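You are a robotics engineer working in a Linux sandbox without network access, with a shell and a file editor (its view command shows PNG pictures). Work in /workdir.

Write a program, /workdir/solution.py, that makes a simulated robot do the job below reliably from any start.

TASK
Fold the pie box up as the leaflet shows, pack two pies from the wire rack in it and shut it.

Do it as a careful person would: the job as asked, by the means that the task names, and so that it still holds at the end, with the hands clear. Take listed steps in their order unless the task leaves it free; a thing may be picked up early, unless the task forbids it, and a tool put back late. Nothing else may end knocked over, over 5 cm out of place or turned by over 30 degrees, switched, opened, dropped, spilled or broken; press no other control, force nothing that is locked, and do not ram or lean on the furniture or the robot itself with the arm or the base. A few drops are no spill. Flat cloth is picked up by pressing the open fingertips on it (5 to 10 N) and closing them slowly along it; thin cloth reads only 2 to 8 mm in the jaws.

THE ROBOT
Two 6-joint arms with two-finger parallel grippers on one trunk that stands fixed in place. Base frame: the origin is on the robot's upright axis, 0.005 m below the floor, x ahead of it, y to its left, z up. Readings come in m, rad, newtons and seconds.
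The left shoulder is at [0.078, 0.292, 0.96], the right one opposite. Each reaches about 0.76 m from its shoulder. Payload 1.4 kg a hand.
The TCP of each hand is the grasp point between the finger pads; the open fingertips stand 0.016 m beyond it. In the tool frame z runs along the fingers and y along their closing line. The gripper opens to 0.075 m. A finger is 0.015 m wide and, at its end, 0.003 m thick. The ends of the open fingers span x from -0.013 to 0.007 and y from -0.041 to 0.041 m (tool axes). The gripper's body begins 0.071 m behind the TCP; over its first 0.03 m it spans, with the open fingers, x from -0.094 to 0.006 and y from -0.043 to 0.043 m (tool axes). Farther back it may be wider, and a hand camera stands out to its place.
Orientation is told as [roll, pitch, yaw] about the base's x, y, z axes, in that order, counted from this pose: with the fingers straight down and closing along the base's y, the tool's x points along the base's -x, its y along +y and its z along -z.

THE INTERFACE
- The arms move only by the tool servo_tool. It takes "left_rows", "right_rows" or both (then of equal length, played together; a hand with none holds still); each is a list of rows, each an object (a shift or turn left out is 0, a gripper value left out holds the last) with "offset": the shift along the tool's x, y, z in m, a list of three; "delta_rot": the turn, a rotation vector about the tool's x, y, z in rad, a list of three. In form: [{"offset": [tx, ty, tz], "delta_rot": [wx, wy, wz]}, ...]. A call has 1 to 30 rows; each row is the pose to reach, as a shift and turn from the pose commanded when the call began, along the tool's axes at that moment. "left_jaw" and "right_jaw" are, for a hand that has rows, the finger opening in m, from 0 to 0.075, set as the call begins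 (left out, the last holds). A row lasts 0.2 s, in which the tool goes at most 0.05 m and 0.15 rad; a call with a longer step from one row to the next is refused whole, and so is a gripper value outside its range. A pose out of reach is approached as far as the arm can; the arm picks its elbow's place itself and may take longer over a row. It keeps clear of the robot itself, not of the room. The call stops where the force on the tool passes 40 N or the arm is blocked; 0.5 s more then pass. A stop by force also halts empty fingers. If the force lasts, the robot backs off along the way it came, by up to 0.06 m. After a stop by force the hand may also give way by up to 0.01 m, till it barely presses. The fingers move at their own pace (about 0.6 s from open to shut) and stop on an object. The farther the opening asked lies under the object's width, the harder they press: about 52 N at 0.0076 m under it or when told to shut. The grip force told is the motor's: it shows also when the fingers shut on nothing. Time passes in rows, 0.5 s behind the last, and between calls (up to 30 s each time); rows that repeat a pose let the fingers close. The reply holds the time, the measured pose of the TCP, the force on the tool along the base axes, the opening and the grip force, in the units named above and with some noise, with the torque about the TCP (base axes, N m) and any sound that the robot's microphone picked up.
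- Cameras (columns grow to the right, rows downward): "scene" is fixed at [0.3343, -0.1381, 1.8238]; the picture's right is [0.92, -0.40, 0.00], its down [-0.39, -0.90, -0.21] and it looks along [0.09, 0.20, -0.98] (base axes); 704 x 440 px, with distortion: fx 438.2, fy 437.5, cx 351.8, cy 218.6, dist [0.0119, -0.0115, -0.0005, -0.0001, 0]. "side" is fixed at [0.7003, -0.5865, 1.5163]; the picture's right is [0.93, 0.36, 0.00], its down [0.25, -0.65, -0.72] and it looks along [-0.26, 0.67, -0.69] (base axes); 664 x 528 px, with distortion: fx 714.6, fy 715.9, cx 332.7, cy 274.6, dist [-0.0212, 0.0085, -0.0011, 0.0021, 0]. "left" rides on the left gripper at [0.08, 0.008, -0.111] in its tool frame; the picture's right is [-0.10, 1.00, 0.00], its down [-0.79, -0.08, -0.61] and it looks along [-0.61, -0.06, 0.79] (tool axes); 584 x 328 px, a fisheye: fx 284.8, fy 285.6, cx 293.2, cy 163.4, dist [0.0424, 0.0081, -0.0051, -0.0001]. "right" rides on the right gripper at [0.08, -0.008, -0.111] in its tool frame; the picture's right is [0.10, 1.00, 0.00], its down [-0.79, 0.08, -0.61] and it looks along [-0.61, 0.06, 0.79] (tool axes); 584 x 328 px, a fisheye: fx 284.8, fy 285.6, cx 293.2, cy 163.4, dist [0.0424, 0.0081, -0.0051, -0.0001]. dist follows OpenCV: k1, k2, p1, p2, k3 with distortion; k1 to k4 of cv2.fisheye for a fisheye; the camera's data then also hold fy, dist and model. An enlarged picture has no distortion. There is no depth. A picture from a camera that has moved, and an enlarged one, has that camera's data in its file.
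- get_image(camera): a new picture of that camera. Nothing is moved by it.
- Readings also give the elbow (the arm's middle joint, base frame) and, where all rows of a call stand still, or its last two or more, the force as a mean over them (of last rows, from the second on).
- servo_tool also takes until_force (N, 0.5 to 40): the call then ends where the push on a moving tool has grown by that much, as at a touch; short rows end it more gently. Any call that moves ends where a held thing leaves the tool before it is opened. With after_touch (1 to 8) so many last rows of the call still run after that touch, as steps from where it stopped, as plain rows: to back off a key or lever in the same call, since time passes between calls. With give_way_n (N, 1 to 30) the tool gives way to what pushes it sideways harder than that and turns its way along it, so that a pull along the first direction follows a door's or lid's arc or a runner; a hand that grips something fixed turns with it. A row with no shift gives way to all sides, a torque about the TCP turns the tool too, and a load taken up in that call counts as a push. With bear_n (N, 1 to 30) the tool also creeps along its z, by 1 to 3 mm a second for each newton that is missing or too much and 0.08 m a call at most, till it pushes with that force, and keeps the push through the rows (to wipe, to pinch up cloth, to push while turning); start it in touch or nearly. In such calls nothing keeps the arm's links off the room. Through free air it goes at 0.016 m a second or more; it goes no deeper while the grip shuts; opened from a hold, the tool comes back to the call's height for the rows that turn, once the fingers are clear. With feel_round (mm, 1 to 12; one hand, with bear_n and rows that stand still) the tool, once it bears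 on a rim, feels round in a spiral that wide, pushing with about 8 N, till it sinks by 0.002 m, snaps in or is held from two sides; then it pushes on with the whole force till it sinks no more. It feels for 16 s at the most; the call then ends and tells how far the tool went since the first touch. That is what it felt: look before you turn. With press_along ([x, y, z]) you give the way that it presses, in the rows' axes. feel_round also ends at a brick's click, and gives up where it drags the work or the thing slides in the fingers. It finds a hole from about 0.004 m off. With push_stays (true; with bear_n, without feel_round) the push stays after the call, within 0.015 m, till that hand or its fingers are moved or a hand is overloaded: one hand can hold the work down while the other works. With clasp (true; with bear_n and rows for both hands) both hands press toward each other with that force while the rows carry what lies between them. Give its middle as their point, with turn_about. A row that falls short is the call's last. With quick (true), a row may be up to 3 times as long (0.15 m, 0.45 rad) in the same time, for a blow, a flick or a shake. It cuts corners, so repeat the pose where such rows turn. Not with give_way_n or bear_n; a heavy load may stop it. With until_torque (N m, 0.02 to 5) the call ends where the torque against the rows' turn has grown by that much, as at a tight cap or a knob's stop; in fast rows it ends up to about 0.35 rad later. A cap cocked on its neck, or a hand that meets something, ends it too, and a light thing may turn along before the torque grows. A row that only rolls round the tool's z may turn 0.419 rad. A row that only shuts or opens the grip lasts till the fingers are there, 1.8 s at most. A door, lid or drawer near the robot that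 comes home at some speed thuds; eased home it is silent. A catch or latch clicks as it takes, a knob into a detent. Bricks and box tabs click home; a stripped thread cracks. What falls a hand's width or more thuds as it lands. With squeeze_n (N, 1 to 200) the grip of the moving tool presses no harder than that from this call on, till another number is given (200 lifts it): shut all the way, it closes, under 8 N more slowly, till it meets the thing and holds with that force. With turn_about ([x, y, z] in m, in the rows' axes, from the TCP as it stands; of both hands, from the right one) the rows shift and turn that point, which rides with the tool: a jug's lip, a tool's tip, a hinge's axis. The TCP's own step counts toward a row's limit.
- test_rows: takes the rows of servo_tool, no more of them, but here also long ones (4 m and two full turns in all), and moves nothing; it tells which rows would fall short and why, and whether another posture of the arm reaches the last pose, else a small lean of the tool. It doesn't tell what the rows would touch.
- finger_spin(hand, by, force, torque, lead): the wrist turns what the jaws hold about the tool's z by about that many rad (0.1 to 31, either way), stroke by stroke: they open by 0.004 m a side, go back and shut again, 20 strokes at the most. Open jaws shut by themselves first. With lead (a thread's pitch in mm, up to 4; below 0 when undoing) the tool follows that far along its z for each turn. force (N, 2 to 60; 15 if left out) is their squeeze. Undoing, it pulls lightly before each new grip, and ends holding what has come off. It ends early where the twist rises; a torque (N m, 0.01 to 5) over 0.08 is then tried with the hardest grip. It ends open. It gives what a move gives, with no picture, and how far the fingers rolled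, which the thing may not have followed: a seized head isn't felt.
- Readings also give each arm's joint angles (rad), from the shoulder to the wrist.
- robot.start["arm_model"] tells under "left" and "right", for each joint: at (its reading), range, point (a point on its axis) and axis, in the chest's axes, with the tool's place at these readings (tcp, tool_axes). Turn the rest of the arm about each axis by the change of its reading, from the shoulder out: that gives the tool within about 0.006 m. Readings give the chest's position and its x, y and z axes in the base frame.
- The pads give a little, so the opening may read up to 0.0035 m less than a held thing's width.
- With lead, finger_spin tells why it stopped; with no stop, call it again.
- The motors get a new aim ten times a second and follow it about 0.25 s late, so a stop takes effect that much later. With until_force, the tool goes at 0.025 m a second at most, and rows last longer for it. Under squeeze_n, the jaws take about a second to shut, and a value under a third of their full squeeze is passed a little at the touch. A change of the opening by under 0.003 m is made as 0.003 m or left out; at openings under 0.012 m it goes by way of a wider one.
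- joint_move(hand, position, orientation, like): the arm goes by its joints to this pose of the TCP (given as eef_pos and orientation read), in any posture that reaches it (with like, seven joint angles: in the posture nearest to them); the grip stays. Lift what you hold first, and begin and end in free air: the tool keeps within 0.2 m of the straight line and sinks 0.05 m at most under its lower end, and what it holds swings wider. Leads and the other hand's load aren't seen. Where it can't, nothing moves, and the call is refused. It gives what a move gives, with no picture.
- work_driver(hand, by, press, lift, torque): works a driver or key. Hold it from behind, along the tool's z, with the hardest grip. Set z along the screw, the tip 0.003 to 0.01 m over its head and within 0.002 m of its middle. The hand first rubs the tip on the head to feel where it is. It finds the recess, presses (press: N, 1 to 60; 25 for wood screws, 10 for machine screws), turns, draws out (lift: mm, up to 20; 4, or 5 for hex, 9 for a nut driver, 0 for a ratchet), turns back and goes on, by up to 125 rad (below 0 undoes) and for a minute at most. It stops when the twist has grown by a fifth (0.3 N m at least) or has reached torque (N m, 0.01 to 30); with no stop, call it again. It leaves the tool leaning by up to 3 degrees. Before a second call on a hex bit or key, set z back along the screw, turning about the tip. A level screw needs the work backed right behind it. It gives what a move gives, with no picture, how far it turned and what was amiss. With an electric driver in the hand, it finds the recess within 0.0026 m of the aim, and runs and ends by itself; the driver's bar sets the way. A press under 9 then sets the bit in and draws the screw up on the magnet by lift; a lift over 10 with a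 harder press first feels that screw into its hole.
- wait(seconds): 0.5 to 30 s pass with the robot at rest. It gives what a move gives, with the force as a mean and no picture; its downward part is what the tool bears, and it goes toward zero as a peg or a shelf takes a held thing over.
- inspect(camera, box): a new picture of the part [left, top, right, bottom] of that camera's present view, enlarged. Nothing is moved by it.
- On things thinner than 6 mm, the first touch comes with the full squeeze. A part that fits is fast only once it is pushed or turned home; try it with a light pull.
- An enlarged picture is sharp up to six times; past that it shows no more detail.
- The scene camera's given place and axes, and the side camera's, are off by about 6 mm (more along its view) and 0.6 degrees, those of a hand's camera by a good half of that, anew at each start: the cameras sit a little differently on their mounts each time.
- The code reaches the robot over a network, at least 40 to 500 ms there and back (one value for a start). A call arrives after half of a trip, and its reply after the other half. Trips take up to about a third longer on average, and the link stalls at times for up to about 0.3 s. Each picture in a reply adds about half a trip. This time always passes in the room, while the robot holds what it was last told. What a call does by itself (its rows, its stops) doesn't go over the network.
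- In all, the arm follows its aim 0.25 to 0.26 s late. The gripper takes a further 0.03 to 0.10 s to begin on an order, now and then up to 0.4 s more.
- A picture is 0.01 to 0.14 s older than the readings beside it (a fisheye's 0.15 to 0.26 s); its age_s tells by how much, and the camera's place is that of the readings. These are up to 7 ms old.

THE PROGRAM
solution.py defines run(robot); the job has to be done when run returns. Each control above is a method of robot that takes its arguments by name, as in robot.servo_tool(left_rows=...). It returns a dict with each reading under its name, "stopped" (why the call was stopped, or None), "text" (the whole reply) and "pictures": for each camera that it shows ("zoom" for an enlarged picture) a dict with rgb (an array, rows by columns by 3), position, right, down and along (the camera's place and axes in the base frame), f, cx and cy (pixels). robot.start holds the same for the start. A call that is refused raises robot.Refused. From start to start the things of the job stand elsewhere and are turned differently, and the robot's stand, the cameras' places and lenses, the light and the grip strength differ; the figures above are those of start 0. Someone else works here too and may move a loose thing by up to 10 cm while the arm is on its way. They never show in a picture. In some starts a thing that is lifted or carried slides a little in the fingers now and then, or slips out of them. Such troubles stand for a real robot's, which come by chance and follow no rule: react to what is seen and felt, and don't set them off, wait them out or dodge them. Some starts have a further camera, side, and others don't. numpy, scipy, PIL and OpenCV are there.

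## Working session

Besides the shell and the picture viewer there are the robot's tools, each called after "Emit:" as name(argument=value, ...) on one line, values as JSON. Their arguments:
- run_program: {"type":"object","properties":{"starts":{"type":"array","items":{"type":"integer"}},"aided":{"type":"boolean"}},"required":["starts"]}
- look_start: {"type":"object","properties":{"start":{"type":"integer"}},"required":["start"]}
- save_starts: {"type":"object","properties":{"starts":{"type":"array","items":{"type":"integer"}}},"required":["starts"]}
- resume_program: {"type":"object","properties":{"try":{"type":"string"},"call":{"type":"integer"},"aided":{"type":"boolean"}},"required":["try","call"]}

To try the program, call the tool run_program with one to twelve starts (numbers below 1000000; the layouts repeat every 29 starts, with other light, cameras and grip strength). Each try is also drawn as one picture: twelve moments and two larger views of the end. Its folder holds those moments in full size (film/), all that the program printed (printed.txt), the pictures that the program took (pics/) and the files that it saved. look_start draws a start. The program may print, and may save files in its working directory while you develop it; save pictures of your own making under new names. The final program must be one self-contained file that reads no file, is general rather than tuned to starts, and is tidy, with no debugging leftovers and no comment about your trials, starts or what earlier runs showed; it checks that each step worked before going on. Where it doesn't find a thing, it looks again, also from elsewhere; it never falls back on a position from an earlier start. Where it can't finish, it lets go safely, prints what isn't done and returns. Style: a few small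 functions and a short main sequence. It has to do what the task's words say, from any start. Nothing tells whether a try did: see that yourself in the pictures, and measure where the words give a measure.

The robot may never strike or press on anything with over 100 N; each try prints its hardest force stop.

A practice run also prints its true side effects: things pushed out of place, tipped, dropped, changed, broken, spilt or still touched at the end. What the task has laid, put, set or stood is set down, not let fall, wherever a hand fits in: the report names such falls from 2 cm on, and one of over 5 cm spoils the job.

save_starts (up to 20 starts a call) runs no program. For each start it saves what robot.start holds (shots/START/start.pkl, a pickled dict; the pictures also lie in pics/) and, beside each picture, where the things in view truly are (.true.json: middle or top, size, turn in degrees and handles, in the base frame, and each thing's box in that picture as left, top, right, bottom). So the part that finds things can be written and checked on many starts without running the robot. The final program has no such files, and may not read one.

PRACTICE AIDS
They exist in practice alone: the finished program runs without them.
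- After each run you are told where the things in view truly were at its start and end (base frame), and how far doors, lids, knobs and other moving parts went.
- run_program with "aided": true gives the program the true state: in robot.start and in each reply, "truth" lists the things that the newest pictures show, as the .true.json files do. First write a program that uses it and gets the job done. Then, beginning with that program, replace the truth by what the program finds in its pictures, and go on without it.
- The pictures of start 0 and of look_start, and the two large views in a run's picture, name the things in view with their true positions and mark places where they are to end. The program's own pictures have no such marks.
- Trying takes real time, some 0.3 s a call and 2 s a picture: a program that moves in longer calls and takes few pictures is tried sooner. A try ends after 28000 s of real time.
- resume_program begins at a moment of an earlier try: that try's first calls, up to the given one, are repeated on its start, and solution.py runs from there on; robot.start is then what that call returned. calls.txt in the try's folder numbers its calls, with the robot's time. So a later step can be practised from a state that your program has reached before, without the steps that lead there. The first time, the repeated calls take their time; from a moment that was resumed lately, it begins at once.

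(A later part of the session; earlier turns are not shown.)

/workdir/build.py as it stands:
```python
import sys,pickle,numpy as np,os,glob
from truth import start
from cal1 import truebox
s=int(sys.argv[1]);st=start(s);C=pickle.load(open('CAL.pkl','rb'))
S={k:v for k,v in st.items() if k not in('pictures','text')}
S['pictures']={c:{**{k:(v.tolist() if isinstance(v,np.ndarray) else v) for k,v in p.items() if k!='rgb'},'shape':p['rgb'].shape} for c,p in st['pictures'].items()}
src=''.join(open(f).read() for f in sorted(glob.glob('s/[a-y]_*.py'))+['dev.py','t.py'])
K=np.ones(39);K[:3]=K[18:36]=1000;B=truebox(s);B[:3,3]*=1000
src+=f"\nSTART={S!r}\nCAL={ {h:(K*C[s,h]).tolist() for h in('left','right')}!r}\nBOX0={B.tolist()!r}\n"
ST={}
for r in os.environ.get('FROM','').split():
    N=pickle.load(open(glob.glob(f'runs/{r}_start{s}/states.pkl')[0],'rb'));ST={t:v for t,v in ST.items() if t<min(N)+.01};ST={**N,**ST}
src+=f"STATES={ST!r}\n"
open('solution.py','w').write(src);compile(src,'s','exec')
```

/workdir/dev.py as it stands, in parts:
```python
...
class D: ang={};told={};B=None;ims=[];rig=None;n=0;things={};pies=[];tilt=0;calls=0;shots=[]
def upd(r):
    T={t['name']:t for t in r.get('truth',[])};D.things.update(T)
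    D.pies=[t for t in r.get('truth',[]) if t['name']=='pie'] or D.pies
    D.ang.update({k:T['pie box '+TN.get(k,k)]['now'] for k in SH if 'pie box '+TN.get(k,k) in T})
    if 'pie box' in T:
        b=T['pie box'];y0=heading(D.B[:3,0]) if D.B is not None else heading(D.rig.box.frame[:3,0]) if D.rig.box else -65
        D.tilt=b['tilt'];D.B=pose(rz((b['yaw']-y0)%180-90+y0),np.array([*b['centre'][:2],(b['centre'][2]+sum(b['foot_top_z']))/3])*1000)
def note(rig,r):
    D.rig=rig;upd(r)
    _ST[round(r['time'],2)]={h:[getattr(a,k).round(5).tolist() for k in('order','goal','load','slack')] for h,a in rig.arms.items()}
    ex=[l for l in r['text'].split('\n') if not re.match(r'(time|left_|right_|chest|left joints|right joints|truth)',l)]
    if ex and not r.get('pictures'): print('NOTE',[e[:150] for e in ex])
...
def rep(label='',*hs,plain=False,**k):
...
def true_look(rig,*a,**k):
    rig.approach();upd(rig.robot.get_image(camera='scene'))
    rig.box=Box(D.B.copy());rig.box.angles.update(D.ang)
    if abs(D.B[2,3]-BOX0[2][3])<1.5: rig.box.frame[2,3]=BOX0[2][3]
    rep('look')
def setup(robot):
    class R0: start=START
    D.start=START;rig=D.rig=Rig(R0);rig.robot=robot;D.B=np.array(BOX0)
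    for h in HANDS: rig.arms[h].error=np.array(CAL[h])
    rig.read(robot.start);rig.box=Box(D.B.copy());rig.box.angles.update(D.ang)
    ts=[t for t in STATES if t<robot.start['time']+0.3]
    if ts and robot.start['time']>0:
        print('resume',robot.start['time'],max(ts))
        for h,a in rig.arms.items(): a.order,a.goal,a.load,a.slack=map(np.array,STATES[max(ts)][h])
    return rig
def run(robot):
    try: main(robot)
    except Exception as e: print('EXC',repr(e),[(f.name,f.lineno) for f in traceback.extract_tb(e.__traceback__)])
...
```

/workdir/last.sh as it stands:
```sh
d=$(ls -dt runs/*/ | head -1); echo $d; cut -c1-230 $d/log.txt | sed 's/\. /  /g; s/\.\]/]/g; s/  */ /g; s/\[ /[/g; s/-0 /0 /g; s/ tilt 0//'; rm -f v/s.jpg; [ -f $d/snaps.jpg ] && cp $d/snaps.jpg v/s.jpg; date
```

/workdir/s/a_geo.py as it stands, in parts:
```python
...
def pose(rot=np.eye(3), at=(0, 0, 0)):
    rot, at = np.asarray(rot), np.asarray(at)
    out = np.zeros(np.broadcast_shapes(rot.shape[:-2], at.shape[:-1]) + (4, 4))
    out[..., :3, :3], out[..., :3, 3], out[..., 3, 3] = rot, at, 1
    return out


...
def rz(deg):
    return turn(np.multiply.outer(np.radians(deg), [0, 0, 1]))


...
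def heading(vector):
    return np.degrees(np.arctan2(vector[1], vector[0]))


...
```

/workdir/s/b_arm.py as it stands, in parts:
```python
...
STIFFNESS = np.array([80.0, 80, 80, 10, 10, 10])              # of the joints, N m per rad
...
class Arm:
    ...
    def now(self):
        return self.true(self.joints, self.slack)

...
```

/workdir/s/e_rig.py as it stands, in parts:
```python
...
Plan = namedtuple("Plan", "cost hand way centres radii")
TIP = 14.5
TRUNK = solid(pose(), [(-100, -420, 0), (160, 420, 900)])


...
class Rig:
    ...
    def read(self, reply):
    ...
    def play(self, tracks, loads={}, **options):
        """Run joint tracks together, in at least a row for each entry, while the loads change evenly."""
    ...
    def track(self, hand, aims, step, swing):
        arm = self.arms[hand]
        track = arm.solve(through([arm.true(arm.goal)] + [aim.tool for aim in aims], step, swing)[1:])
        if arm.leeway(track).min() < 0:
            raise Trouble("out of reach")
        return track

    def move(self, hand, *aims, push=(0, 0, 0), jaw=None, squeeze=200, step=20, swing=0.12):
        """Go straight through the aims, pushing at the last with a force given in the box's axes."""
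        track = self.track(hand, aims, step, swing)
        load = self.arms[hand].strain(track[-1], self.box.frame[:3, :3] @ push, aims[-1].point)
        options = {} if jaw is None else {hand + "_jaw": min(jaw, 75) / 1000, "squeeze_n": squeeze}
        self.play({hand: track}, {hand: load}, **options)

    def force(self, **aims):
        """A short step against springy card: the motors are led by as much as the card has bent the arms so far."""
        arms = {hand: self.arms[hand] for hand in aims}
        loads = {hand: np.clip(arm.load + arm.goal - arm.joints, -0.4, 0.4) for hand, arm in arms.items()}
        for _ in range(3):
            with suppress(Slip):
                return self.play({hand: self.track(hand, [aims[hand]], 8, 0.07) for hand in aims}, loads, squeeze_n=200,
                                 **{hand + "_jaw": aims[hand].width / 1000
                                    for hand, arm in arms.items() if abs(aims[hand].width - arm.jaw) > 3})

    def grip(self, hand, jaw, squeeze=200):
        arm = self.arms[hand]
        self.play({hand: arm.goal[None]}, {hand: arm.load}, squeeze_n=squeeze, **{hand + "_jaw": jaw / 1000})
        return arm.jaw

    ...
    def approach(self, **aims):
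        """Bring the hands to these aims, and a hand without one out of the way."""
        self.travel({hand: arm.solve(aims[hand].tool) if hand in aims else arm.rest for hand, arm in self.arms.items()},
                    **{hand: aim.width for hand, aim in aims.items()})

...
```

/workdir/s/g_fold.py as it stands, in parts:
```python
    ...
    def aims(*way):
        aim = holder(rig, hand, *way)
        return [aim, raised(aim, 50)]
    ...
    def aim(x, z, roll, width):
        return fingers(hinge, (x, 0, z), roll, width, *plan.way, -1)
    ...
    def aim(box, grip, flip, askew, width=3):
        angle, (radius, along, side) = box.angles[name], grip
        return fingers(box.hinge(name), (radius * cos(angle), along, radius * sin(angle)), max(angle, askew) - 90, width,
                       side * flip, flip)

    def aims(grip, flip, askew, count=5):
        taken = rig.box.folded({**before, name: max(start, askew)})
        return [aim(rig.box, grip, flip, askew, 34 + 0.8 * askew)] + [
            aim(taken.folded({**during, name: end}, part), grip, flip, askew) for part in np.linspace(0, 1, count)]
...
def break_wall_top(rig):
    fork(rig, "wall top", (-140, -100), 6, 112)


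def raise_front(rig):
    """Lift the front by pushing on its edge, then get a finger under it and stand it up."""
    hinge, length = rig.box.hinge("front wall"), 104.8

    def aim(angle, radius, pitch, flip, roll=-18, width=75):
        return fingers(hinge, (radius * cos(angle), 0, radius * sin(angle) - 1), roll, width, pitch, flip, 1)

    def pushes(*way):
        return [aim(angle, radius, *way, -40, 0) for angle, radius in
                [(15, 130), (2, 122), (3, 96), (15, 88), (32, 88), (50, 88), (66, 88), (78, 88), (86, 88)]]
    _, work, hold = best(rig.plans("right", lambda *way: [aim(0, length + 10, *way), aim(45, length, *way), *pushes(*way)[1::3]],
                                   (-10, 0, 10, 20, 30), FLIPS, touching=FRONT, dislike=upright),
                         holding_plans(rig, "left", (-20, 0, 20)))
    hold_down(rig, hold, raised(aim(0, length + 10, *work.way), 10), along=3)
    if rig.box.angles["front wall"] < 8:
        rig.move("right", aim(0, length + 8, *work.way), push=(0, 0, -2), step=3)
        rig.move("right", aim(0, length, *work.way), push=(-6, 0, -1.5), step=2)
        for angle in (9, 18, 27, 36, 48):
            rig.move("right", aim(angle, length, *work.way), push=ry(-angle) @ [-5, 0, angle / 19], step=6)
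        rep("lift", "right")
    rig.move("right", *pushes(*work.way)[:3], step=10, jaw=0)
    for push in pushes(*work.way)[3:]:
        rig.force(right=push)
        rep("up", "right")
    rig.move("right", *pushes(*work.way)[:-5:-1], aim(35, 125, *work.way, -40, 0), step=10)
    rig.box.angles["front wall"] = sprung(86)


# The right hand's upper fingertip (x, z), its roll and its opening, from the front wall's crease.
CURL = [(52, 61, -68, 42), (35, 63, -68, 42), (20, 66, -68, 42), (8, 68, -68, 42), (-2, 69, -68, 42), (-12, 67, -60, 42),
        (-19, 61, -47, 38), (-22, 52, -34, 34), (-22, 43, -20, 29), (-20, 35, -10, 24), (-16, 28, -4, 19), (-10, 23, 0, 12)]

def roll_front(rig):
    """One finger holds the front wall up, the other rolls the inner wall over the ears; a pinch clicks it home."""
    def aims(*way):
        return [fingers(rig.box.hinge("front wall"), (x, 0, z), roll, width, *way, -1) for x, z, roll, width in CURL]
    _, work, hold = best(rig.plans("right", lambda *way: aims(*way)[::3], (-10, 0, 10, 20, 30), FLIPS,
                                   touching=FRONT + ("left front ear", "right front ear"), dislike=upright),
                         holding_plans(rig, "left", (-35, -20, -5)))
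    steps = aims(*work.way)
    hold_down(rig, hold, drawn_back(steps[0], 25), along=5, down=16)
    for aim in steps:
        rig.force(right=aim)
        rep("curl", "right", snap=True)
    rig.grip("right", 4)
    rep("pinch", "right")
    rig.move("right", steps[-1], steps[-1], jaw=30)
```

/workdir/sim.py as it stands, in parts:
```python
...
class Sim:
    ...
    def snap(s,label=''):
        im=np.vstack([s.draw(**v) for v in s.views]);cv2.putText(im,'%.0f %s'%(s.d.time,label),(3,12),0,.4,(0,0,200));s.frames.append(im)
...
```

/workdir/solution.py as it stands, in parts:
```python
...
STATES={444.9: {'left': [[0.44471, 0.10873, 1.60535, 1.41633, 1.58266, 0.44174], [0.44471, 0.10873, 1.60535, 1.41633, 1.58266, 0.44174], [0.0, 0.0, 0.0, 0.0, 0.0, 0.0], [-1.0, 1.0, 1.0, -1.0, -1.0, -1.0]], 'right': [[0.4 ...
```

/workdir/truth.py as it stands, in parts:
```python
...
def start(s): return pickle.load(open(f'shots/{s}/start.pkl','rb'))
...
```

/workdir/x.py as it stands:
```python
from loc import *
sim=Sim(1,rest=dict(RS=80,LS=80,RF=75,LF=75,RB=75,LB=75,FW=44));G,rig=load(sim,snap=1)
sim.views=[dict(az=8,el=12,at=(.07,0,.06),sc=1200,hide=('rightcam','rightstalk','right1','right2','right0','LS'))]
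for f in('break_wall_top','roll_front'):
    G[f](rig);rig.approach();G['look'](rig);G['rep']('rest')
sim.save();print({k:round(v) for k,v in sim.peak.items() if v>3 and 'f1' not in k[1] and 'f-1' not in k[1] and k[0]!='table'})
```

```bash
cd /workdir && python3 - <<'E'
s=open('/workdir/s/g_fold.py').read()
a=s.index("CURL = [");b=s.index("def roll_front")
s=s[:a]+'''CURL = [(52, 61, -68, 42), (35, 63, -68, 42), (18, 67, -68, 42), (2, 71, -66, 44), (-13, 70, -58, 44), (-23, 62, -45, 42),
        (-28, 51, -30, 39), (-28, 42, -18, 35), (-25, 35, -10, 30), (-21, 29, -5, 24), (-16, 24, -2, 18), (-10, 22, 0, 12)]


'''+s[b:]
s=s.replace('steps[-1], steps[-1], jaw=30)','steps[-1], steps[-1], jaw=70)')
open('/workdir/s/g_fold.py','w').write(s)
s=open('/workdir/s/e_rig.py').read()
a=s.index('    def force(self');b=s.index('    def grip')
s=s[:a]+'''    def force(self, **aims):
        """A short step against springy card: the motors are led by as much as the card bends the arms."""
        arms = {hand: self.arms[hand] for hand in aims}
        loads = {hand: arm.load for hand, arm in arms.items()}
        for _ in range(3):
            loads = {hand: np.clip(loads[hand] + arm.goal - arm.joints, -MOST_LOAD, MOST_LOAD) for hand, arm in arms.items()}
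            with suppress(Slip):
                self.play({hand: self.track(hand, [aims[hand]], 8, 0.07) for hand in aims}, loads, squeeze_n=200,
                          **{hand + "_jaw": aims[hand].width / 1000
                             for hand, arm in arms.items() if abs(aims[hand].width - arm.jaw) > 3})
                if all(norm((arm.now() - aims[hand].tool)[:3, 3]) < 6 for hand, arm in arms.items()):
                    return

'''+s[b:]
s=s.replace("TIP = 14.5\n","TIP = 14.5\nMOST_LOAD = np.array([10, 14, 10, 4.5, 4.5, 1.5]) / STIFFNESS\n")
open('/workdir/s/e_rig.py','w').write(s)
E
python3 x.py
```

```text
plan 2.73 [('r', 2.67, (-30, -1)), ('l', 0.06, (-140, 0, 45, 0, 15))]
fork t16 [0 0 0] 0/0 |FW27 WT39 IW12 |e[-2 3 3] w15 |FW:rf1 16 IW:rf-1 6 LID:lf1 12 LID:lf-1 10
fork t17 [0 0 0] 0/0 |FW19 WT59 |e[0 3 1] w15 |FW:rf1 15 IW:rf-1 6 LID:lf1 12 LID:lf-1 11
fork t20 [0 0 0] 0/0 |WT72 |e[-1 3 4] w15 |FW:rf1 16 IW:rf-1 6 LID:lf1 12 LID:lf-1 11
fork t21 [0 0 1] 0/0 |FW9 WT83 IW16 |e[2 4 4] w15 |FW:rf1 18 WT:rf1 13 IW:rf-1 6 LID:lf1 14 LID:lf-1 13
fork t22 [0 0 1] 0/0 | |e[2 3 3] w15 |FW:rf1 17 WT:rf1 11 IW:rf-1 6 LID:lf1 14 LID:lf-1 12
rest t36 [0 0 0] 0/0 |FW43 WT44 IW1 |
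plan 0.28 [('r', 0.1, (10, -1)), ('l', 0.11, (-20, 0, 45, -18, 15))]
curl t49 [0 0 0] 0/0 | |e[2 2 3] w42 |base:lf1 3
curl t50 [0 0 0] 0/0 |FW46 WT47 LF77 RF77 |e[1 1 2] w42 |base:lf1 32
curl t51 [0 0 0] 0/0 |FW55 WT54 IW4 LS78 LF80 RS78 RF80 |e[2 2 4] w42 |base:lf1 31 IW:rf1 2
curl t52 [0 0 0] 0/0 |FW66 WT58 LF83 RF83 |e[1 2 3] w42 |base:lf1 36 IW:rf1 3
curl t53 [0 0 0] 0/0 |FW74 WT62 IW6 LF86 RF86 |e[2 3 2] w42 |base:lf1 31 FW:rf-1 4 IW:rf1 4
curl t55 [-1 0 0] 0/0 |FW80 WT68 IW8 LS82 LF88 RS82 RF88 |e[1 3 5] w43 |base:lf1 30 FW:rf-1 3 IW:rf1 5
curl t58 [-2 1 0] 0/0 |FW85 WT78 IW11 LS87 RS87 |e[-3 3 6] w40 |base:lf1 27 FW:rf-1 4 WT:LF 2 WT:RF 2 IW:rf1 7
curl t61 [-3 1 0] 0/0 |FW90 WT92 IW14 LS89 LF90 RS89 RF90 |e[-5 3 3] w35 |base:lf1 20 WT:LF 4 WT:RF 3 IW:rf1 10
curl t64 [-3 1 0] 0/0 |WT97 IW30 |e[-3 4 3] w30 |base:lf1 19 WT:LF 5 WT:RF 5 IW:LF 4 IW:RF 4 IW:rf1 13
curl t67 [12 -4 0] -1/0 |WT67 IW90 |e[9 -11 -27] w27 |base:lf1 24 base:rf1 15 FW:LF 5 FW:RF 4 FW:rf-1 13 IW:LF 18 IW:RF 17 IW:rf1 27
curl t70 [24 -9 4] 1/4 |WT76 BW4 |e[22 -17 -14] w20 |base:lf1 23 FW:rf-1 10
curl t73 [19 -4 8] 2/7 |WT66 IW106 BW7 |e[17 -10 -4] w14 |base:lf1 33 base:rf1 53 FW:LF 7 FW:RF 2 FW:rf-1 16 WT:RF 20 IW:LF 21 IW:RF 28 IW:rf1 78
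pinch t73 [13 0 5] 1/4 |WT90 IW90 BW4 CLICK |e[14 -6 -11] w10 |base:lf1 23 FW:rf-1 33 IW:LF 3 IW:RF 3 IW:rf1 25
rest t83 [10 -1 0] 2/0 |BW-0 |
{('FW', 'LF'): 9, ('FW', 'RF'): 12, ('IW', 'LF'): 23, ('IW', 'RF'): 28, ('WT', 'LF'): 30, ('WT', 'RF'): 20}
```

```bash
cd /workdir && python3 - <<'E'
s=open('/workdir/s/g_fold.py').read()
a=s.index("CURL = [");b=s.index("def roll_front")
s=s[:a]+'''CURL = [(52, 61, -68, 42), (35, 63, -68, 42), (18, 67, -68, 42), (2, 71, -66, 44), (-14, 70, -57, 45), (-26, 62, -43, 44),
        (-33, 51, -28, 44), (-35, 43, -16, 43), (-33, 36, -8, 40), (-28, 30, -3, 34), (-23, 26, 0, 26), (-16, 23, 0, 18),
        (-10, 22, 0, 12)]


'''+s[b:]
open('/workdir/s/g_fold.py','w').write(s)
E
python3 x.py | tail -11
cat > t.py <<'E'
look=true_look
def main(robot):
    rig=setup(robot)
    raise_front(rig);look(rig)
    break_wall_top(rig);look(rig);snap('wt')
    if rig.box.angles['wall top']>35: roll_front(rig);look(rig)
    snap('front',cam='scene');snap('front')
E
FROM="032 033" python3 build.py 1
```

```text
curl t55 [0 0 0] 0/0 |FW82 WT68 IW9 LS83 LF89 RS83 RF89 |e[2 3 4] w42 |base:lf1 33 IW:LF 1 IW:RF 1 IW:rf1 6
curl t58 [-2 1 0] 0/0 |FW86 WT80 IW12 LS87 LF92 RS87 RF92 |e[-3 3 5] w43 |base:lf1 30 FW:rf-1 4 WT:LF 2 WT:RF 2 IW:rf1 7
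curl t62 [-3 1 0] 1/0 |FW88 WT92 IW14 LS89 LF90 RS89 RF90 |e[-6 3 1] w43 |base:lf1 24 FW:rf-1 2 IW:rf1 8
curl t64 [-3 1 0] 1/0 |WT96 IW19 |e[-5 3 2] w42 |base:lf1 19 WT:LF 2 WT:RF 2 IW:LF 4 IW:RF 4 IW:rf1 9
curl t66 [-2 1 0] 0/0 |WT92 IW38 |e[-4 2 3] w34 |base:lf1 25 IW:LF 7 IW:RF 7 IW:rf1 10
curl t66 [0 0 0] 0/0 |WT96 IW47 |e[-1 2 4] w27 |base:lf1 26 WT:LF 3 WT:RF 4 IW:LF 3 IW:RF 3 IW:rf1 11
curl t69 [0 0 0] 0/0 |IW59 |e[0 1 6] w19 |base:lf1 19 FW:rf-1 4 WT:LF 6 WT:RF 6 IW:LF 3 IW:RF 3 IW:rf1 13
curl t70 [2 0 0] 0/0 |WT92 IW82 |e[2 0 -1] w13 |base:lf1 30 WT:LF 5 WT:RF 10 IW:LF 2 IW:RF 12 IW:rf1 12
pinch t71 [4 -1 0] -0/0 |IW90 CLICK |e[5 -7 -20] w10 |base:lf1 19 FW:LF 2 FW:RF 2 FW:rf-1 31 IW:LF 5 IW:RF 5 IW:rf1 28
rest t80 [3 -1 0] -0/0 |WT90 |
{('FW', 'LF'): 3, ('FW', 'RF'): 4, ('IW', 'LF'): 9, ('IW', 'RF'): 12, ('WT', 'LF'): 6, ('WT', 'RF'): 10}
```

Emit:
resume_program(try="033_start1", call=193, aided=true)

```text
start 1: the program ran to its end; ended at 584 s after 53 calls; force stops 0; side effects: none; picture: runs/035_start1/film.png
truly, at the start (base frame, m): pie box middle [0.352, 0.151, 0.725], turned 23.0 degrees; pie middle [0.383, -0.16, 0.751], turned -173.0 degrees; pie box inside top [0.351, 0.152, 0.726], turned 23.0 degrees; pie middle [0.471, -0.155, 0.751], turned -180.0 degrees; wire rack middle [0.427, -0.157, 0.73], turned 93.0 degrees; pie box inner wall middle [0.41, 0.01, 0.725], turned to -0.0 degrees (shut 90.0, open 0.0); pie box wall top middle [0.399, 0.036, 0.725], turned to -0.0 degrees (shut 90.0, open 0.0); pie box left front ear middle [0.289, 0.022, 0.725], turned to -0.0 degrees (shut 90.0, open 0.0); pie box back wall middle [0.315, 0.238, 0.725], turned to -0.0 degrees (shut 90.0, open 0.0); pie box left back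 ear middle [0.217, 0.197, 0.725], turned to 0.0 degrees (shut 90.0, open 0.0); pie box left side middle [0.253, 0.109, 0.725], turned to 0.0 degrees (shut 90.0, open 0.0); pie box front wall middle [0.388, 0.063, 0.725], turned to -0.0 degrees (shut 90.0, open 0.0); pie box lid middle [0.281, 0.321, 0.725], turned to 0.0 degrees (shut 90.0, open 0.0); pie box left lid wing middle [0.191, 0.287, 0.725], turned to 0.0 degrees (shut 90.0, open 0.0); pie box right back ear middle [0.415, 0.279, 0.725], turned to 0.0 degrees (shut 90.0, open 0.0); pie box right side middle [0.451, 0.192, 0.725], turned to -0.0 degrees (shut 90.0, open 0.0)
truly, at the end (base frame, m): pie box middle [0.348, -0.319, 0.745], turned -8.0 degrees; pie middle [0.383, -0.16, 0.751], turned -173.0 degrees; pie box inside top [0.348, -0.318, 0.746], turned -8.0 degrees; pie middle [0.471, -0.155, 0.751], turned -180.0 degrees; pie box inner wall middle [0.325, -0.443, 0.794], turned to -11.8 degrees (shut 90.0, open 0.0); pie box wall top middle [0.33, -0.422, 0.776], turned to 1.0 degrees (shut 90.0, open 0.0); pie box left front ear middle [0.27, -0.382, 0.764], turned to 83.9 degrees (shut 90.0, open 0.0); pie box right front ear middle [0.4, -0.401, 0.776], turned to 83.0 degrees (shut 90.0, open 0.0); pie box front wall middle [0.335, -0.404, 0.755], turned to 57.0 degrees (shut 90.0, open 0.0); pie box left side middle [0.254, -0.309, 0.759], turned to 65.4 degrees (shut 90.0, open 0.0); pie box left back ear middle [0.287, -0.244, 0.783], turned to 78.4 degrees (shut 90.0, open 0.0); pie box right side middle [0.436, -0.335, 0.776], turned to 65.6 degrees (shut 90.0, open 0.0); napkin middle [0.356, -0.436, 0.741], its own corners [[0.299, -0.456, 0.726], [0.358, -0.528, 0.73], [0.413,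 -0.495, 0.726], [0.352, -0.3, 0.726]], 30% lying open; pie box right back ear middle [0.419, -0.263, 0.795], turned to 77.9 degrees (shut 90.0, open 0.0); pie box back wall middle [0.36, -0.226, 0.758], turned to 0.4 degrees (shut 90.0, open 0.0); pie box lid middle [0.371, -0.138, 0.769], turned to -1.1 degrees (shut 90.0, open 0.0)
truly, parts that move: pie box inner wall turns from 90 (shut) to 0 (open) degrees: -0 at the start, -45.6 to 41.5 on the way, -11.8 at the end; pie box wall top turns from 90 (shut) to 0 (open) degrees: -0 at the start, -11.5 to 12.6 on the way, 1 at the end; pie box left front ear turns from 90 (shut) to 0 (open) degrees: -0 at the start, -0 to 145.5 on the way, 83.9 at the end; pie box back wall turns from 90 (shut) to 0 (open) degrees: -0 at the start, -0 to 2.9 on the way, 0.4 at the end; pie box left back ear turns from 90 (shut) to 0 (open) degrees: 0 at the start, 0 to 78.8 on the way, 78.4 at the end; pie box left side turns from 90 (shut) to 0 (open) degrees: 0 at the start, 0 to 80.9 on the way, 65.4 at the end; pie box front wall turns from 90 (shut) to 0 (open) degrees: -0 at the start, -0 to 106.8 on the way, 57 at the end; pie box lid turns from 90 (shut) to 0 (open) degrees: 0 at the start, -1.1 to 1.8 on the way, -1.1 at the end
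```

```bash
cd /workdir && sh last.sh
```

```text
runs/035_start1/
resume 479.5 479.1
plan 0.15 [('r', 0.08, (0, -1)), ('l', 0.06, (-20, 0, -45, 0, 30))]
lift t504 [0 0 0] -0/0 |LS80 RS78 LB79 RB78 LF78 RF76 FW46 WT8 IW7 |e[-17 -2 -4] w75 F[1 2 -3]
up t510 [17 -3 0] 1/0 |LS77 RS75 RF74 FW0 WT10 IW39 |e[5 -2 2] w2 F[6 2 6]
up t514 [16 -3 0] 1/0 |FW12 WT8 IW33 |e[9 -2 -8] w2 F[7 -1 0]
up t518 [15 0 0] 1/0 |LF83 RF82 FW68 WT-6 IW-15 |e[-5 0 11] w2 F[6 -6 5]
up t520 [14 0 0] 1/0 |LF88 RF87 FW83 WT-10 IW-25 |e[1 0 1] w2 F[8 -6 5]
up t522 [14 0 0] 1/0 |LS74 RS72 LF120 RF115 FW97 IW-35 |e[3 0 -3] w2 F[8 -1 4]
up t526 [14 0 0] 1/0 |LS65 RS66 LF146 RF146 FW107 IW-46 |e[4 0 -6] w2 F[11 -12 3]
look t538 [0 0 0] -0/21 |BW3 LF84 RF83 FW71 WT4 IW-6
plan 2.13 [('r', 2.04, (-15, -1)), ('l', 0.08, (-140, 0, -45, 18, 30))]
fork t558 [-13 19 -92] 10/14 |BW0 FW57 WT1 IW-12 |e[1 0 0] w14 F[1 4 1]
fork t559 [-13 19 -92] 10/14 | |e[1 -1 -1] w14 F[0 0 4]
fork t561 [-13 19 -92] 10/14 | |e[1 -3 -1] w14 F[0 2 3]
fork t562 [-13 19 -92] 10/14 | |e[0 1 1] w14 F[1 -1 2]
fork t563 [-13 19 -92] 10/14 | |e[1 0 0] w14 F[0 -1 2]
look t581 [0 0 0] -0/9 |
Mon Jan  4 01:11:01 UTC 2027
```

View /workdir/v/s.jpg

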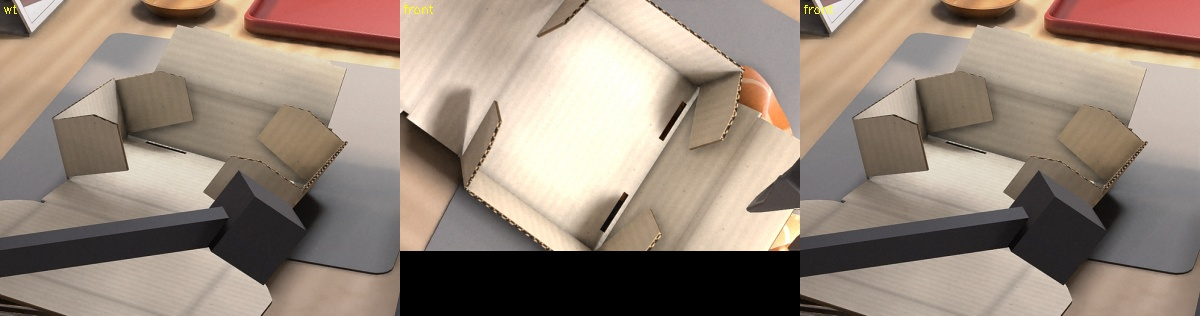

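```bash
cd /workdir && python3 - <<'E'
s=open('/workdir/s/g_fold.py').read()
s=s.replace('''        rep("lift", "right")
    rig.move("right", *pushes(*work.way)[:3], step=10, jaw=0)
''','''        rep("lift", "right")
    rig.move("right", aim(30, 135, *work.way))
    rig.grip("right", 0)
    rig.move("right", *pushes(*work.way)[:3], step=10)
''')
open('/workdir/s/g_fold.py','w').write(s)
s=open('/workdir/dev.py').read()
s=s.replace("for h,a in rig.arms.items()}\n","for h,a in rig.arms.items()}|{'ang':dict(D.ang),'B':None if D.B is None else D.B.round(4).tolist()}\n",1)
s=s.replace("STATES[max(ts)][h])\n","STATES[max(ts)][h])\n        D.ang={**STATES[max(ts)].get('ang',{}),**D.ang};rig.box.angles.update(D.ang)\n        if STATES[max(ts)].get('B'): D.B=np.array(STATES[max(ts)]['B']);upd(robot.start);rig.box.frame=pose(rz(heading(D.B[:3,0])),D.B[:3,3])\n")
s=s.replace("rig.approach();upd(rig.robot.get_image(camera='scene'))","rig.approach()\n    for c in('side','scene'):\n        if c in D.start['pictures']: note(rig,rig.robot.get_image(camera=c))")
open('/workdir/dev.py','w').write(s)
E
sed -i "s/    raise_front(rig)/    rig.box.angles.update({'front wall':10,'left front ear':78,'right front ear':74});raise_front(rig)/" t.py
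FROM="032 033" python3 build.py 1
```

```text
(no output)
```

Emit:
resume_program(try="033_start1", call=193, aided=true)

```text
start 1: the program ran to its end; ended at 528 s after 24 calls; force stops 0; side effects: none; picture: runs/036_start1/film.png
truly, at the start (base frame, m): pie box middle [0.352, 0.151, 0.725], turned 23.0 degrees; pie middle [0.383, -0.16, 0.751], turned -173.0 degrees; pie box inside top [0.351, 0.152, 0.726], turned 23.0 degrees; pie middle [0.471, -0.155, 0.751], turned -180.0 degrees; wire rack middle [0.427, -0.157, 0.73], turned 93.0 degrees; pie box inner wall middle [0.41, 0.01, 0.725], turned to -0.0 degrees (shut 90.0, open 0.0); pie box wall top middle [0.399, 0.036, 0.725], turned to -0.0 degrees (shut 90.0, open 0.0); pie box left front ear middle [0.289, 0.022, 0.725], turned to -0.0 degrees (shut 90.0, open 0.0); pie box back wall middle [0.315, 0.238, 0.725], turned to -0.0 degrees (shut 90.0, open 0.0); pie box left back ear middle [0.217, 0.197, 0.725], turned to 0.0 degrees (shut 90.0, open 0.0); pie box left side middle [0.253, 0.109, 0.725], turned to 0.0 degrees (shut 90.0, open 0.0); pie box front wall middle [0.388, 0.063, 0.725], turned to -0.0 degrees (shut 90.0, open 0.0); pie box lid middle [0.281, 0.321, 0.725], turned to 0.0 degrees (shut 90.0, open 0.0); pie box left lid wing middle [0.191, 0.287, 0.725], turned to 0.0 degrees (shut 90.0, open 0.0); pie box right back ear middle [0.415, 0.279, 0.725], turned to 0.0 degrees (shut 90.0, open 0.0); pie box right side middle [0.451, 0.192, 0.725], turned to -0.0 degrees (shut 90.0, open 0.0)
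truly, at the end (base frame, m): pie box middle [0.342, 0.142, 0.725], turned 17.0 degrees; pie middle [0.383, -0.16, 0.751], turned -173.0 degrees; pie box inside top [0.342, 0.144, 0.727], turned 17.0 degrees; pie middle [0.471, -0.155, 0.751], turned -180.0 degrees; napkin middle [0.351, -0.435, 0.745], its own corners [[0.298, -0.457, 0.726], [0.361, -0.526, 0.729], [0.409, -0.491, 0.727], [0.353, -0.308, 0.726]], 28% lying open; pie box lid flap middle [0.262, 0.399, 0.725], turned to 0.0 degrees (shut 90.0, open 0.0); pie box lid middle [0.287, 0.318, 0.725], turned to -0.0 degrees (shut 90.0, open 0.0); pie box right lid wing middle [0.378, 0.349, 0.725], turned to 0.2 degrees (shut 90.0, open 0.0); pie box left lid wing middle [0.194, 0.292, 0.725], turned to 0.1 degrees (shut 90.0, open 0.0); pie box right back ear middle [0.379, 0.229, 0.757], turned to 78.0 degrees (shut 90.0, open 0.0); pie box back wall middle [0.314, 0.232, 0.725], turned to -0.0 degrees (shut 90.0, open 0.0); pie box left back ear middle [0.264, 0.192, 0.756], turned to 78.8 degrees (shut 90.0, open 0.0); wire rack middle [0.427, -0.157, 0.73], turned 93.0 degrees; pie box right side middle [0.426, 0.168, 0.75], turned to 74.8 degrees (shut 90.0, open 0.0); pie box left side middle [0.259, 0.116, 0.75], turned to 77.1 degrees (shut 90.0, open 0.0); teal t-shirt middle [0.45, 0.777, 0.747], its own corners (two of the hem, then the upper outer ends) [[0.36, 0.763, 0.725], [0.426, 0.7, 0.739], [0.499, 0.686, 0.734], [0.421, 0.88, 0.725]], the middle of its top edge [0.554, 0.737, 0.738], 24% lying open
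truly, parts that move: pie box inner wall turns from 90 (shut) to 0 (open) degrees: -0 at the start, -0 to 8 on the way, 1.4 at the end; pie box wall top turns from 90 (shut) to 0 (open) degrees: -0 at the start, -0 to 9 on the way, 1.4 at the end; pie box left front ear turns from 90 (shut) to 0 (open) degrees: -0 at the start, -0 to 86.6 on the way, 79.1 at the end; pie box back wall turns from 90 (shut) to 0 (open) degrees: -0 at the start, -0 to -0 on the way, -0 at the end; pie box left back ear turns from 90 (shut) to 0 (open) degrees: 0 at the start, 0 to 78.8 on the way, 78.8 at the end; pie box left side turns from 90 (shut) to 0 (open) degrees: 0 at the start, 0 to 80.9 on the way, 77.1 at the end; pie box front wall turns from 90 (shut) to 0 (open) degrees: -0 at the start, -0 to 79.1 on the way, 38.2 at the end; pie box lid turns from 90 (shut) to 0 (open) degrees: 0 at the start, 0 to 0 on the way, -0 at the end
```

```bash
cd /workdir && sh last.sh
```

```text
runs/036_start1/
resume 479.5 479.1
plan 0.15 [('r', 0.08, (0, -1)), ('l', 0.06, (-20, 0, -45, 0, 30))]
up t503 [0 0 0] -0/0 |LS81 RS80 LB79 RB78 LF78 RF74 FW16 |e[7 1 -2] w0 F[7 0 0]
up t507 [0 0 0] -0/0 |FW32 WT9 IW8 |e[-6 2 4] w0 F[0 -3 1]
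up t510 [0 0 0] -0/0 |FW42 |e[-1 1 -1] w0 F[1 10 -4]
up t513 [0 0 0] -0/0 |LS79 RS76 LF81 RF79 FW57 WT7 IW6 |e[3 -4 -2] w0 F[2 -3 -3]
up t514 [0 0 0] -0/0 |LF85 RF84 FW72 |e[-1 -1 3] w0 F[1 3 -3]
up t516 [0 0 0] -0/0 |LF87 RF86 FW79 |e[2 1 3] w0 F[3 -5 2]
EXC KeyError('time') [('run', 840), ('main', 846), ('true_look', 823), ('note', 793)]
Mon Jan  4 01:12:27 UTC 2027
```

View /workdir/v/s.jpg

```text
The path /workdir/v/s.jpg does not exist. Please provide a valid path.
```

```bash
cd /workdir && sed -i "s/note(rig,rig.robot.get_image(camera=c))/upd(rig.robot.get_image(camera=c));note(rig,{**rig.reply,'truth':[]})/" dev.py && sed -i "s/'front wall':10,\(.*\);raise_front(rig)/'front wall':38,\1/" t.py && FROM="032 033 036" python3 build.py 1; tail -1 runs/036_start1/calls.txt
```

```text
217 527.8 s get_image
```

Emit:
resume_program(try="036_start1", call=216, aided=true)

```text
start 1: the program ran to its end; ended at 624 s after 57 calls; force stops 0; side effects: pie box is still touched; pie box roll is still touched; pie box inner is still touched; picture: runs/037_start1/film.png
truly, at the start (base frame, m): pie box middle [0.352, 0.151, 0.725], turned 23.0 degrees; pie middle [0.383, -0.16, 0.751], turned -173.0 degrees; pie box inside top [0.351, 0.152, 0.726], turned 23.0 degrees; pie middle [0.471, -0.155, 0.751], turned -180.0 degrees; wire rack middle [0.427, -0.157, 0.73], turned 93.0 degrees; pie box inner wall middle [0.41, 0.01, 0.725], turned to -0.0 degrees (shut 90.0, open 0.0); pie box wall top middle [0.399, 0.036, 0.725], turned to -0.0 degrees (shut 90.0, open 0.0); pie box left front ear middle [0.289, 0.022, 0.725], turned to -0.0 degrees (shut 90.0, open 0.0); pie box back wall middle [0.315, 0.238, 0.725], turned to -0.0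 degrees (shut 90.0, open 0.0); pie box left back ear middle [0.217, 0.197, 0.725], turned to 0.0 degrees (shut 90.0, open 0.0); pie box left side middle [0.253, 0.109, 0.725], turned to 0.0 degrees (shut 90.0, open 0.0); pie box front wall middle [0.388, 0.063, 0.725], turned to -0.0 degrees (shut 90.0, open 0.0); pie box lid middle [0.281, 0.321, 0.725], turned to 0.0 degrees (shut 90.0, open 0.0); pie box left lid wing middle [0.191, 0.287, 0.725], turned to 0.0 degrees (shut 90.0, open 0.0); pie box right back ear middle [0.415, 0.279, 0.725], turned to 0.0 degrees (shut 90.0, open 0.0); pie box right side middle [0.451, 0.192, 0.725], turned to -0.0 degrees (shut 90.0, open 0.0)
truly, at the end (base frame, m): pie box middle [0.337, 0.17, 0.725], turned 17.0 degrees; pie middle [0.383, -0.16, 0.751], turned -173.0 degrees; pie box inside top [0.336, 0.171, 0.726], turned 17.0 degrees; pie middle [0.471, -0.155, 0.751], turned -180.0 degrees; pie box inner wall middle [0.368, 0.066, 0.78], turned to 1.9 degrees (shut 90.0, open 0.0); pie box wall top middle [0.37, 0.061, 0.752], turned to 72.4 degrees (shut 90.0, open 0.0); pie box front wall middle [0.363, 0.082, 0.737], turned to 27.6 degrees (shut 90.0, open 0.0); pie box left front ear middle [0.3, 0.084, 0.757], turned to 79.1 degrees (shut 90.0, open 0.0); pie box right front ear middle [0.417, 0.117, 0.758], turned to 74.4 degrees (shut 90.0, open 0.0); pie box right side middle [0.422, 0.195, 0.75], turned to 73.0 degrees (shut 90.0, open 0.0); pie box right back ear middle [0.376, 0.256, 0.758], turned to 78.0 degrees (shut 90.0, open 0.0); pie box left side middle [0.252, 0.144, 0.75], turned to 74.8 degrees (shut 90.0, open 0.0); pie box back wall middle [0.31, 0.26, 0.725], turned to 0.0 degrees (shut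 90.0, open 0.0); pie box left back ear middle [0.258, 0.22, 0.757], turned to 78.7 degrees (shut 90.0, open 0.0); pie box lid middle [0.284, 0.346, 0.725], turned to -0.0 degrees (shut 90.0, open 0.0); pie box right lid wing middle [0.375, 0.377, 0.725], turned to 0.2 degrees (shut 90.0, open 0.0)
truly, parts that move: pie box inner wall turns from 90 (shut) to 0 (open) degrees: -0 at the start, -7.4 to 13.5 on the way, 1.9 at the end; pie box wall top turns from 90 (shut) to 0 (open) degrees: -0 at the start, -0 to 88.4 on the way, 72.4 at the end; pie box left front ear turns from 90 (shut) to 0 (open) degrees: -0 at the start, -0 to 86.6 on the way, 79.1 at the end; pie box back wall turns from 90 (shut) to 0 (open) degrees: -0 at the start, -0.1 to -0 on the way, 0 at the end; pie box left back ear turns from 90 (shut) to 0 (open) degrees: 0 at the start, 0 to 78.8 on the way, 78.7 at the end; pie box left side turns from 90 (shut) to 0 (open) degrees: 0 at the start, 0 to 80.9 on the way, 74.8 at the end; pie box front wall turns from 90 (shut) to 0 (open) degrees: -0 at the start, -0 to 79.1 on the way, 27.6 at the end; pie box lid turns from 90 (shut) to 0 (open) degrees: 0 at the start, 0 to 0.1 on the way, -0 at the end
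```

```bash
cd /workdir && sh last.sh
```

```text
runs/037_start1/
resume 527.3 527.3
look t530 [0 0 0] -0/0 |LS77 RS75 LB79 RB78 LF79 RF74 FW38
plan 1.12 [('r', 1.06, (-30, -1)), ('l', 0.05, (-140, 0, 45, 0, 15))]
fork t552 [0 0 0] -0/0 |FW19 WT44 IW14 |e[-2 0 2] w14 F[3 -7 6]
NOTE ['stopped in row 3 (right hand): the held thing left the tool; the commanded pose is now the measured one']
stop t554 [0 0 0] -0/0 |FW12 WT64 |e[-1 -2 2] w0 F[1 -1 2] |e[1 1 0] w14 F[0 -1 2]
fork t555 [0 0 0] -0/0 |FW10 WT67 IW12 |e[-2 1 -1] w14 F[-5 -1 4]
fork t557 [0 1 0] 1/0 |FW6 WT77 |e[2 3 1] w14 F[6 -8 5]
fork t560 [0 1 0] 1/0 |WT88 |e[0 3 4] w14 F[5 -5 6]
fork t561 [0 1 0] 1/0 | |e[1 3 4] w14 F[2 -3 7]
look t577 [0 0 0] 0/0 |LF75 FW15 WT50 IW1
plan 0.41 [('r', 0.1, (0, -1)), ('l', 0.1, (-20, 0, 45, -18, 15))]
curl t593 [0 0 0] 0/0 | |e[2 2 -1] w42 F[1 2 2]
curl t595 [0 0 0] 0/0 | |e[1 -1 -1] w42 F[1 6 -3]
curl t599 [-3 1 0] 0/0 |FW24 IW-1 |e[6 2 2] w42 F[10 1 1]
curl t602 [-22 4 0] 1/0 |FW31 WT54 |e[-2 6 3] w42 F[8 1 7]
curl t606 [-28 3 0] -1/0 |FW40 WT48 |e[-3 2 11] w42 F[6 3 0]
curl t610 [-28 3 0] -1/0 |FW22 WT70 |e[4 0 -4] w42 F[6 1 7]
curl t614 [-28 3 0] -1/0 |FW18 WT67 IW2 |e[8 1 -6] w43 F[9 -1 1]
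curl t618 [-28 3 0] -1/0 |LS75 LF79 FW10 |e[8 -2 -13] w42 F[2 11 2]
curl t621 [-28 3 0] -1/0 |FW24 |e[4 -1 -1] w42 F[13 -11 3]
curl t622 [-28 3 0] -1/0 |FW28 WT70 |e[2 -1 5] w35 F[11 -7 5]
NOTE ['right hand out of reach, approached as far as the arm can: row 1 (row 1: the arm would meet the other arm; short by 0.006 m and 0.035 rad)']
stop t624 [-28 3 0] -1/0 |WT72 |e[-6 3 1] w0 F[-2 0 8] |e[1 1 0] w27 F[11 -6 5]
EXC Trouble('a move fell short') [('run', 840), ('main', 848), ('roll_front', 771), ('force', 447), ('play', 424)]
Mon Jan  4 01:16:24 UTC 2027
```

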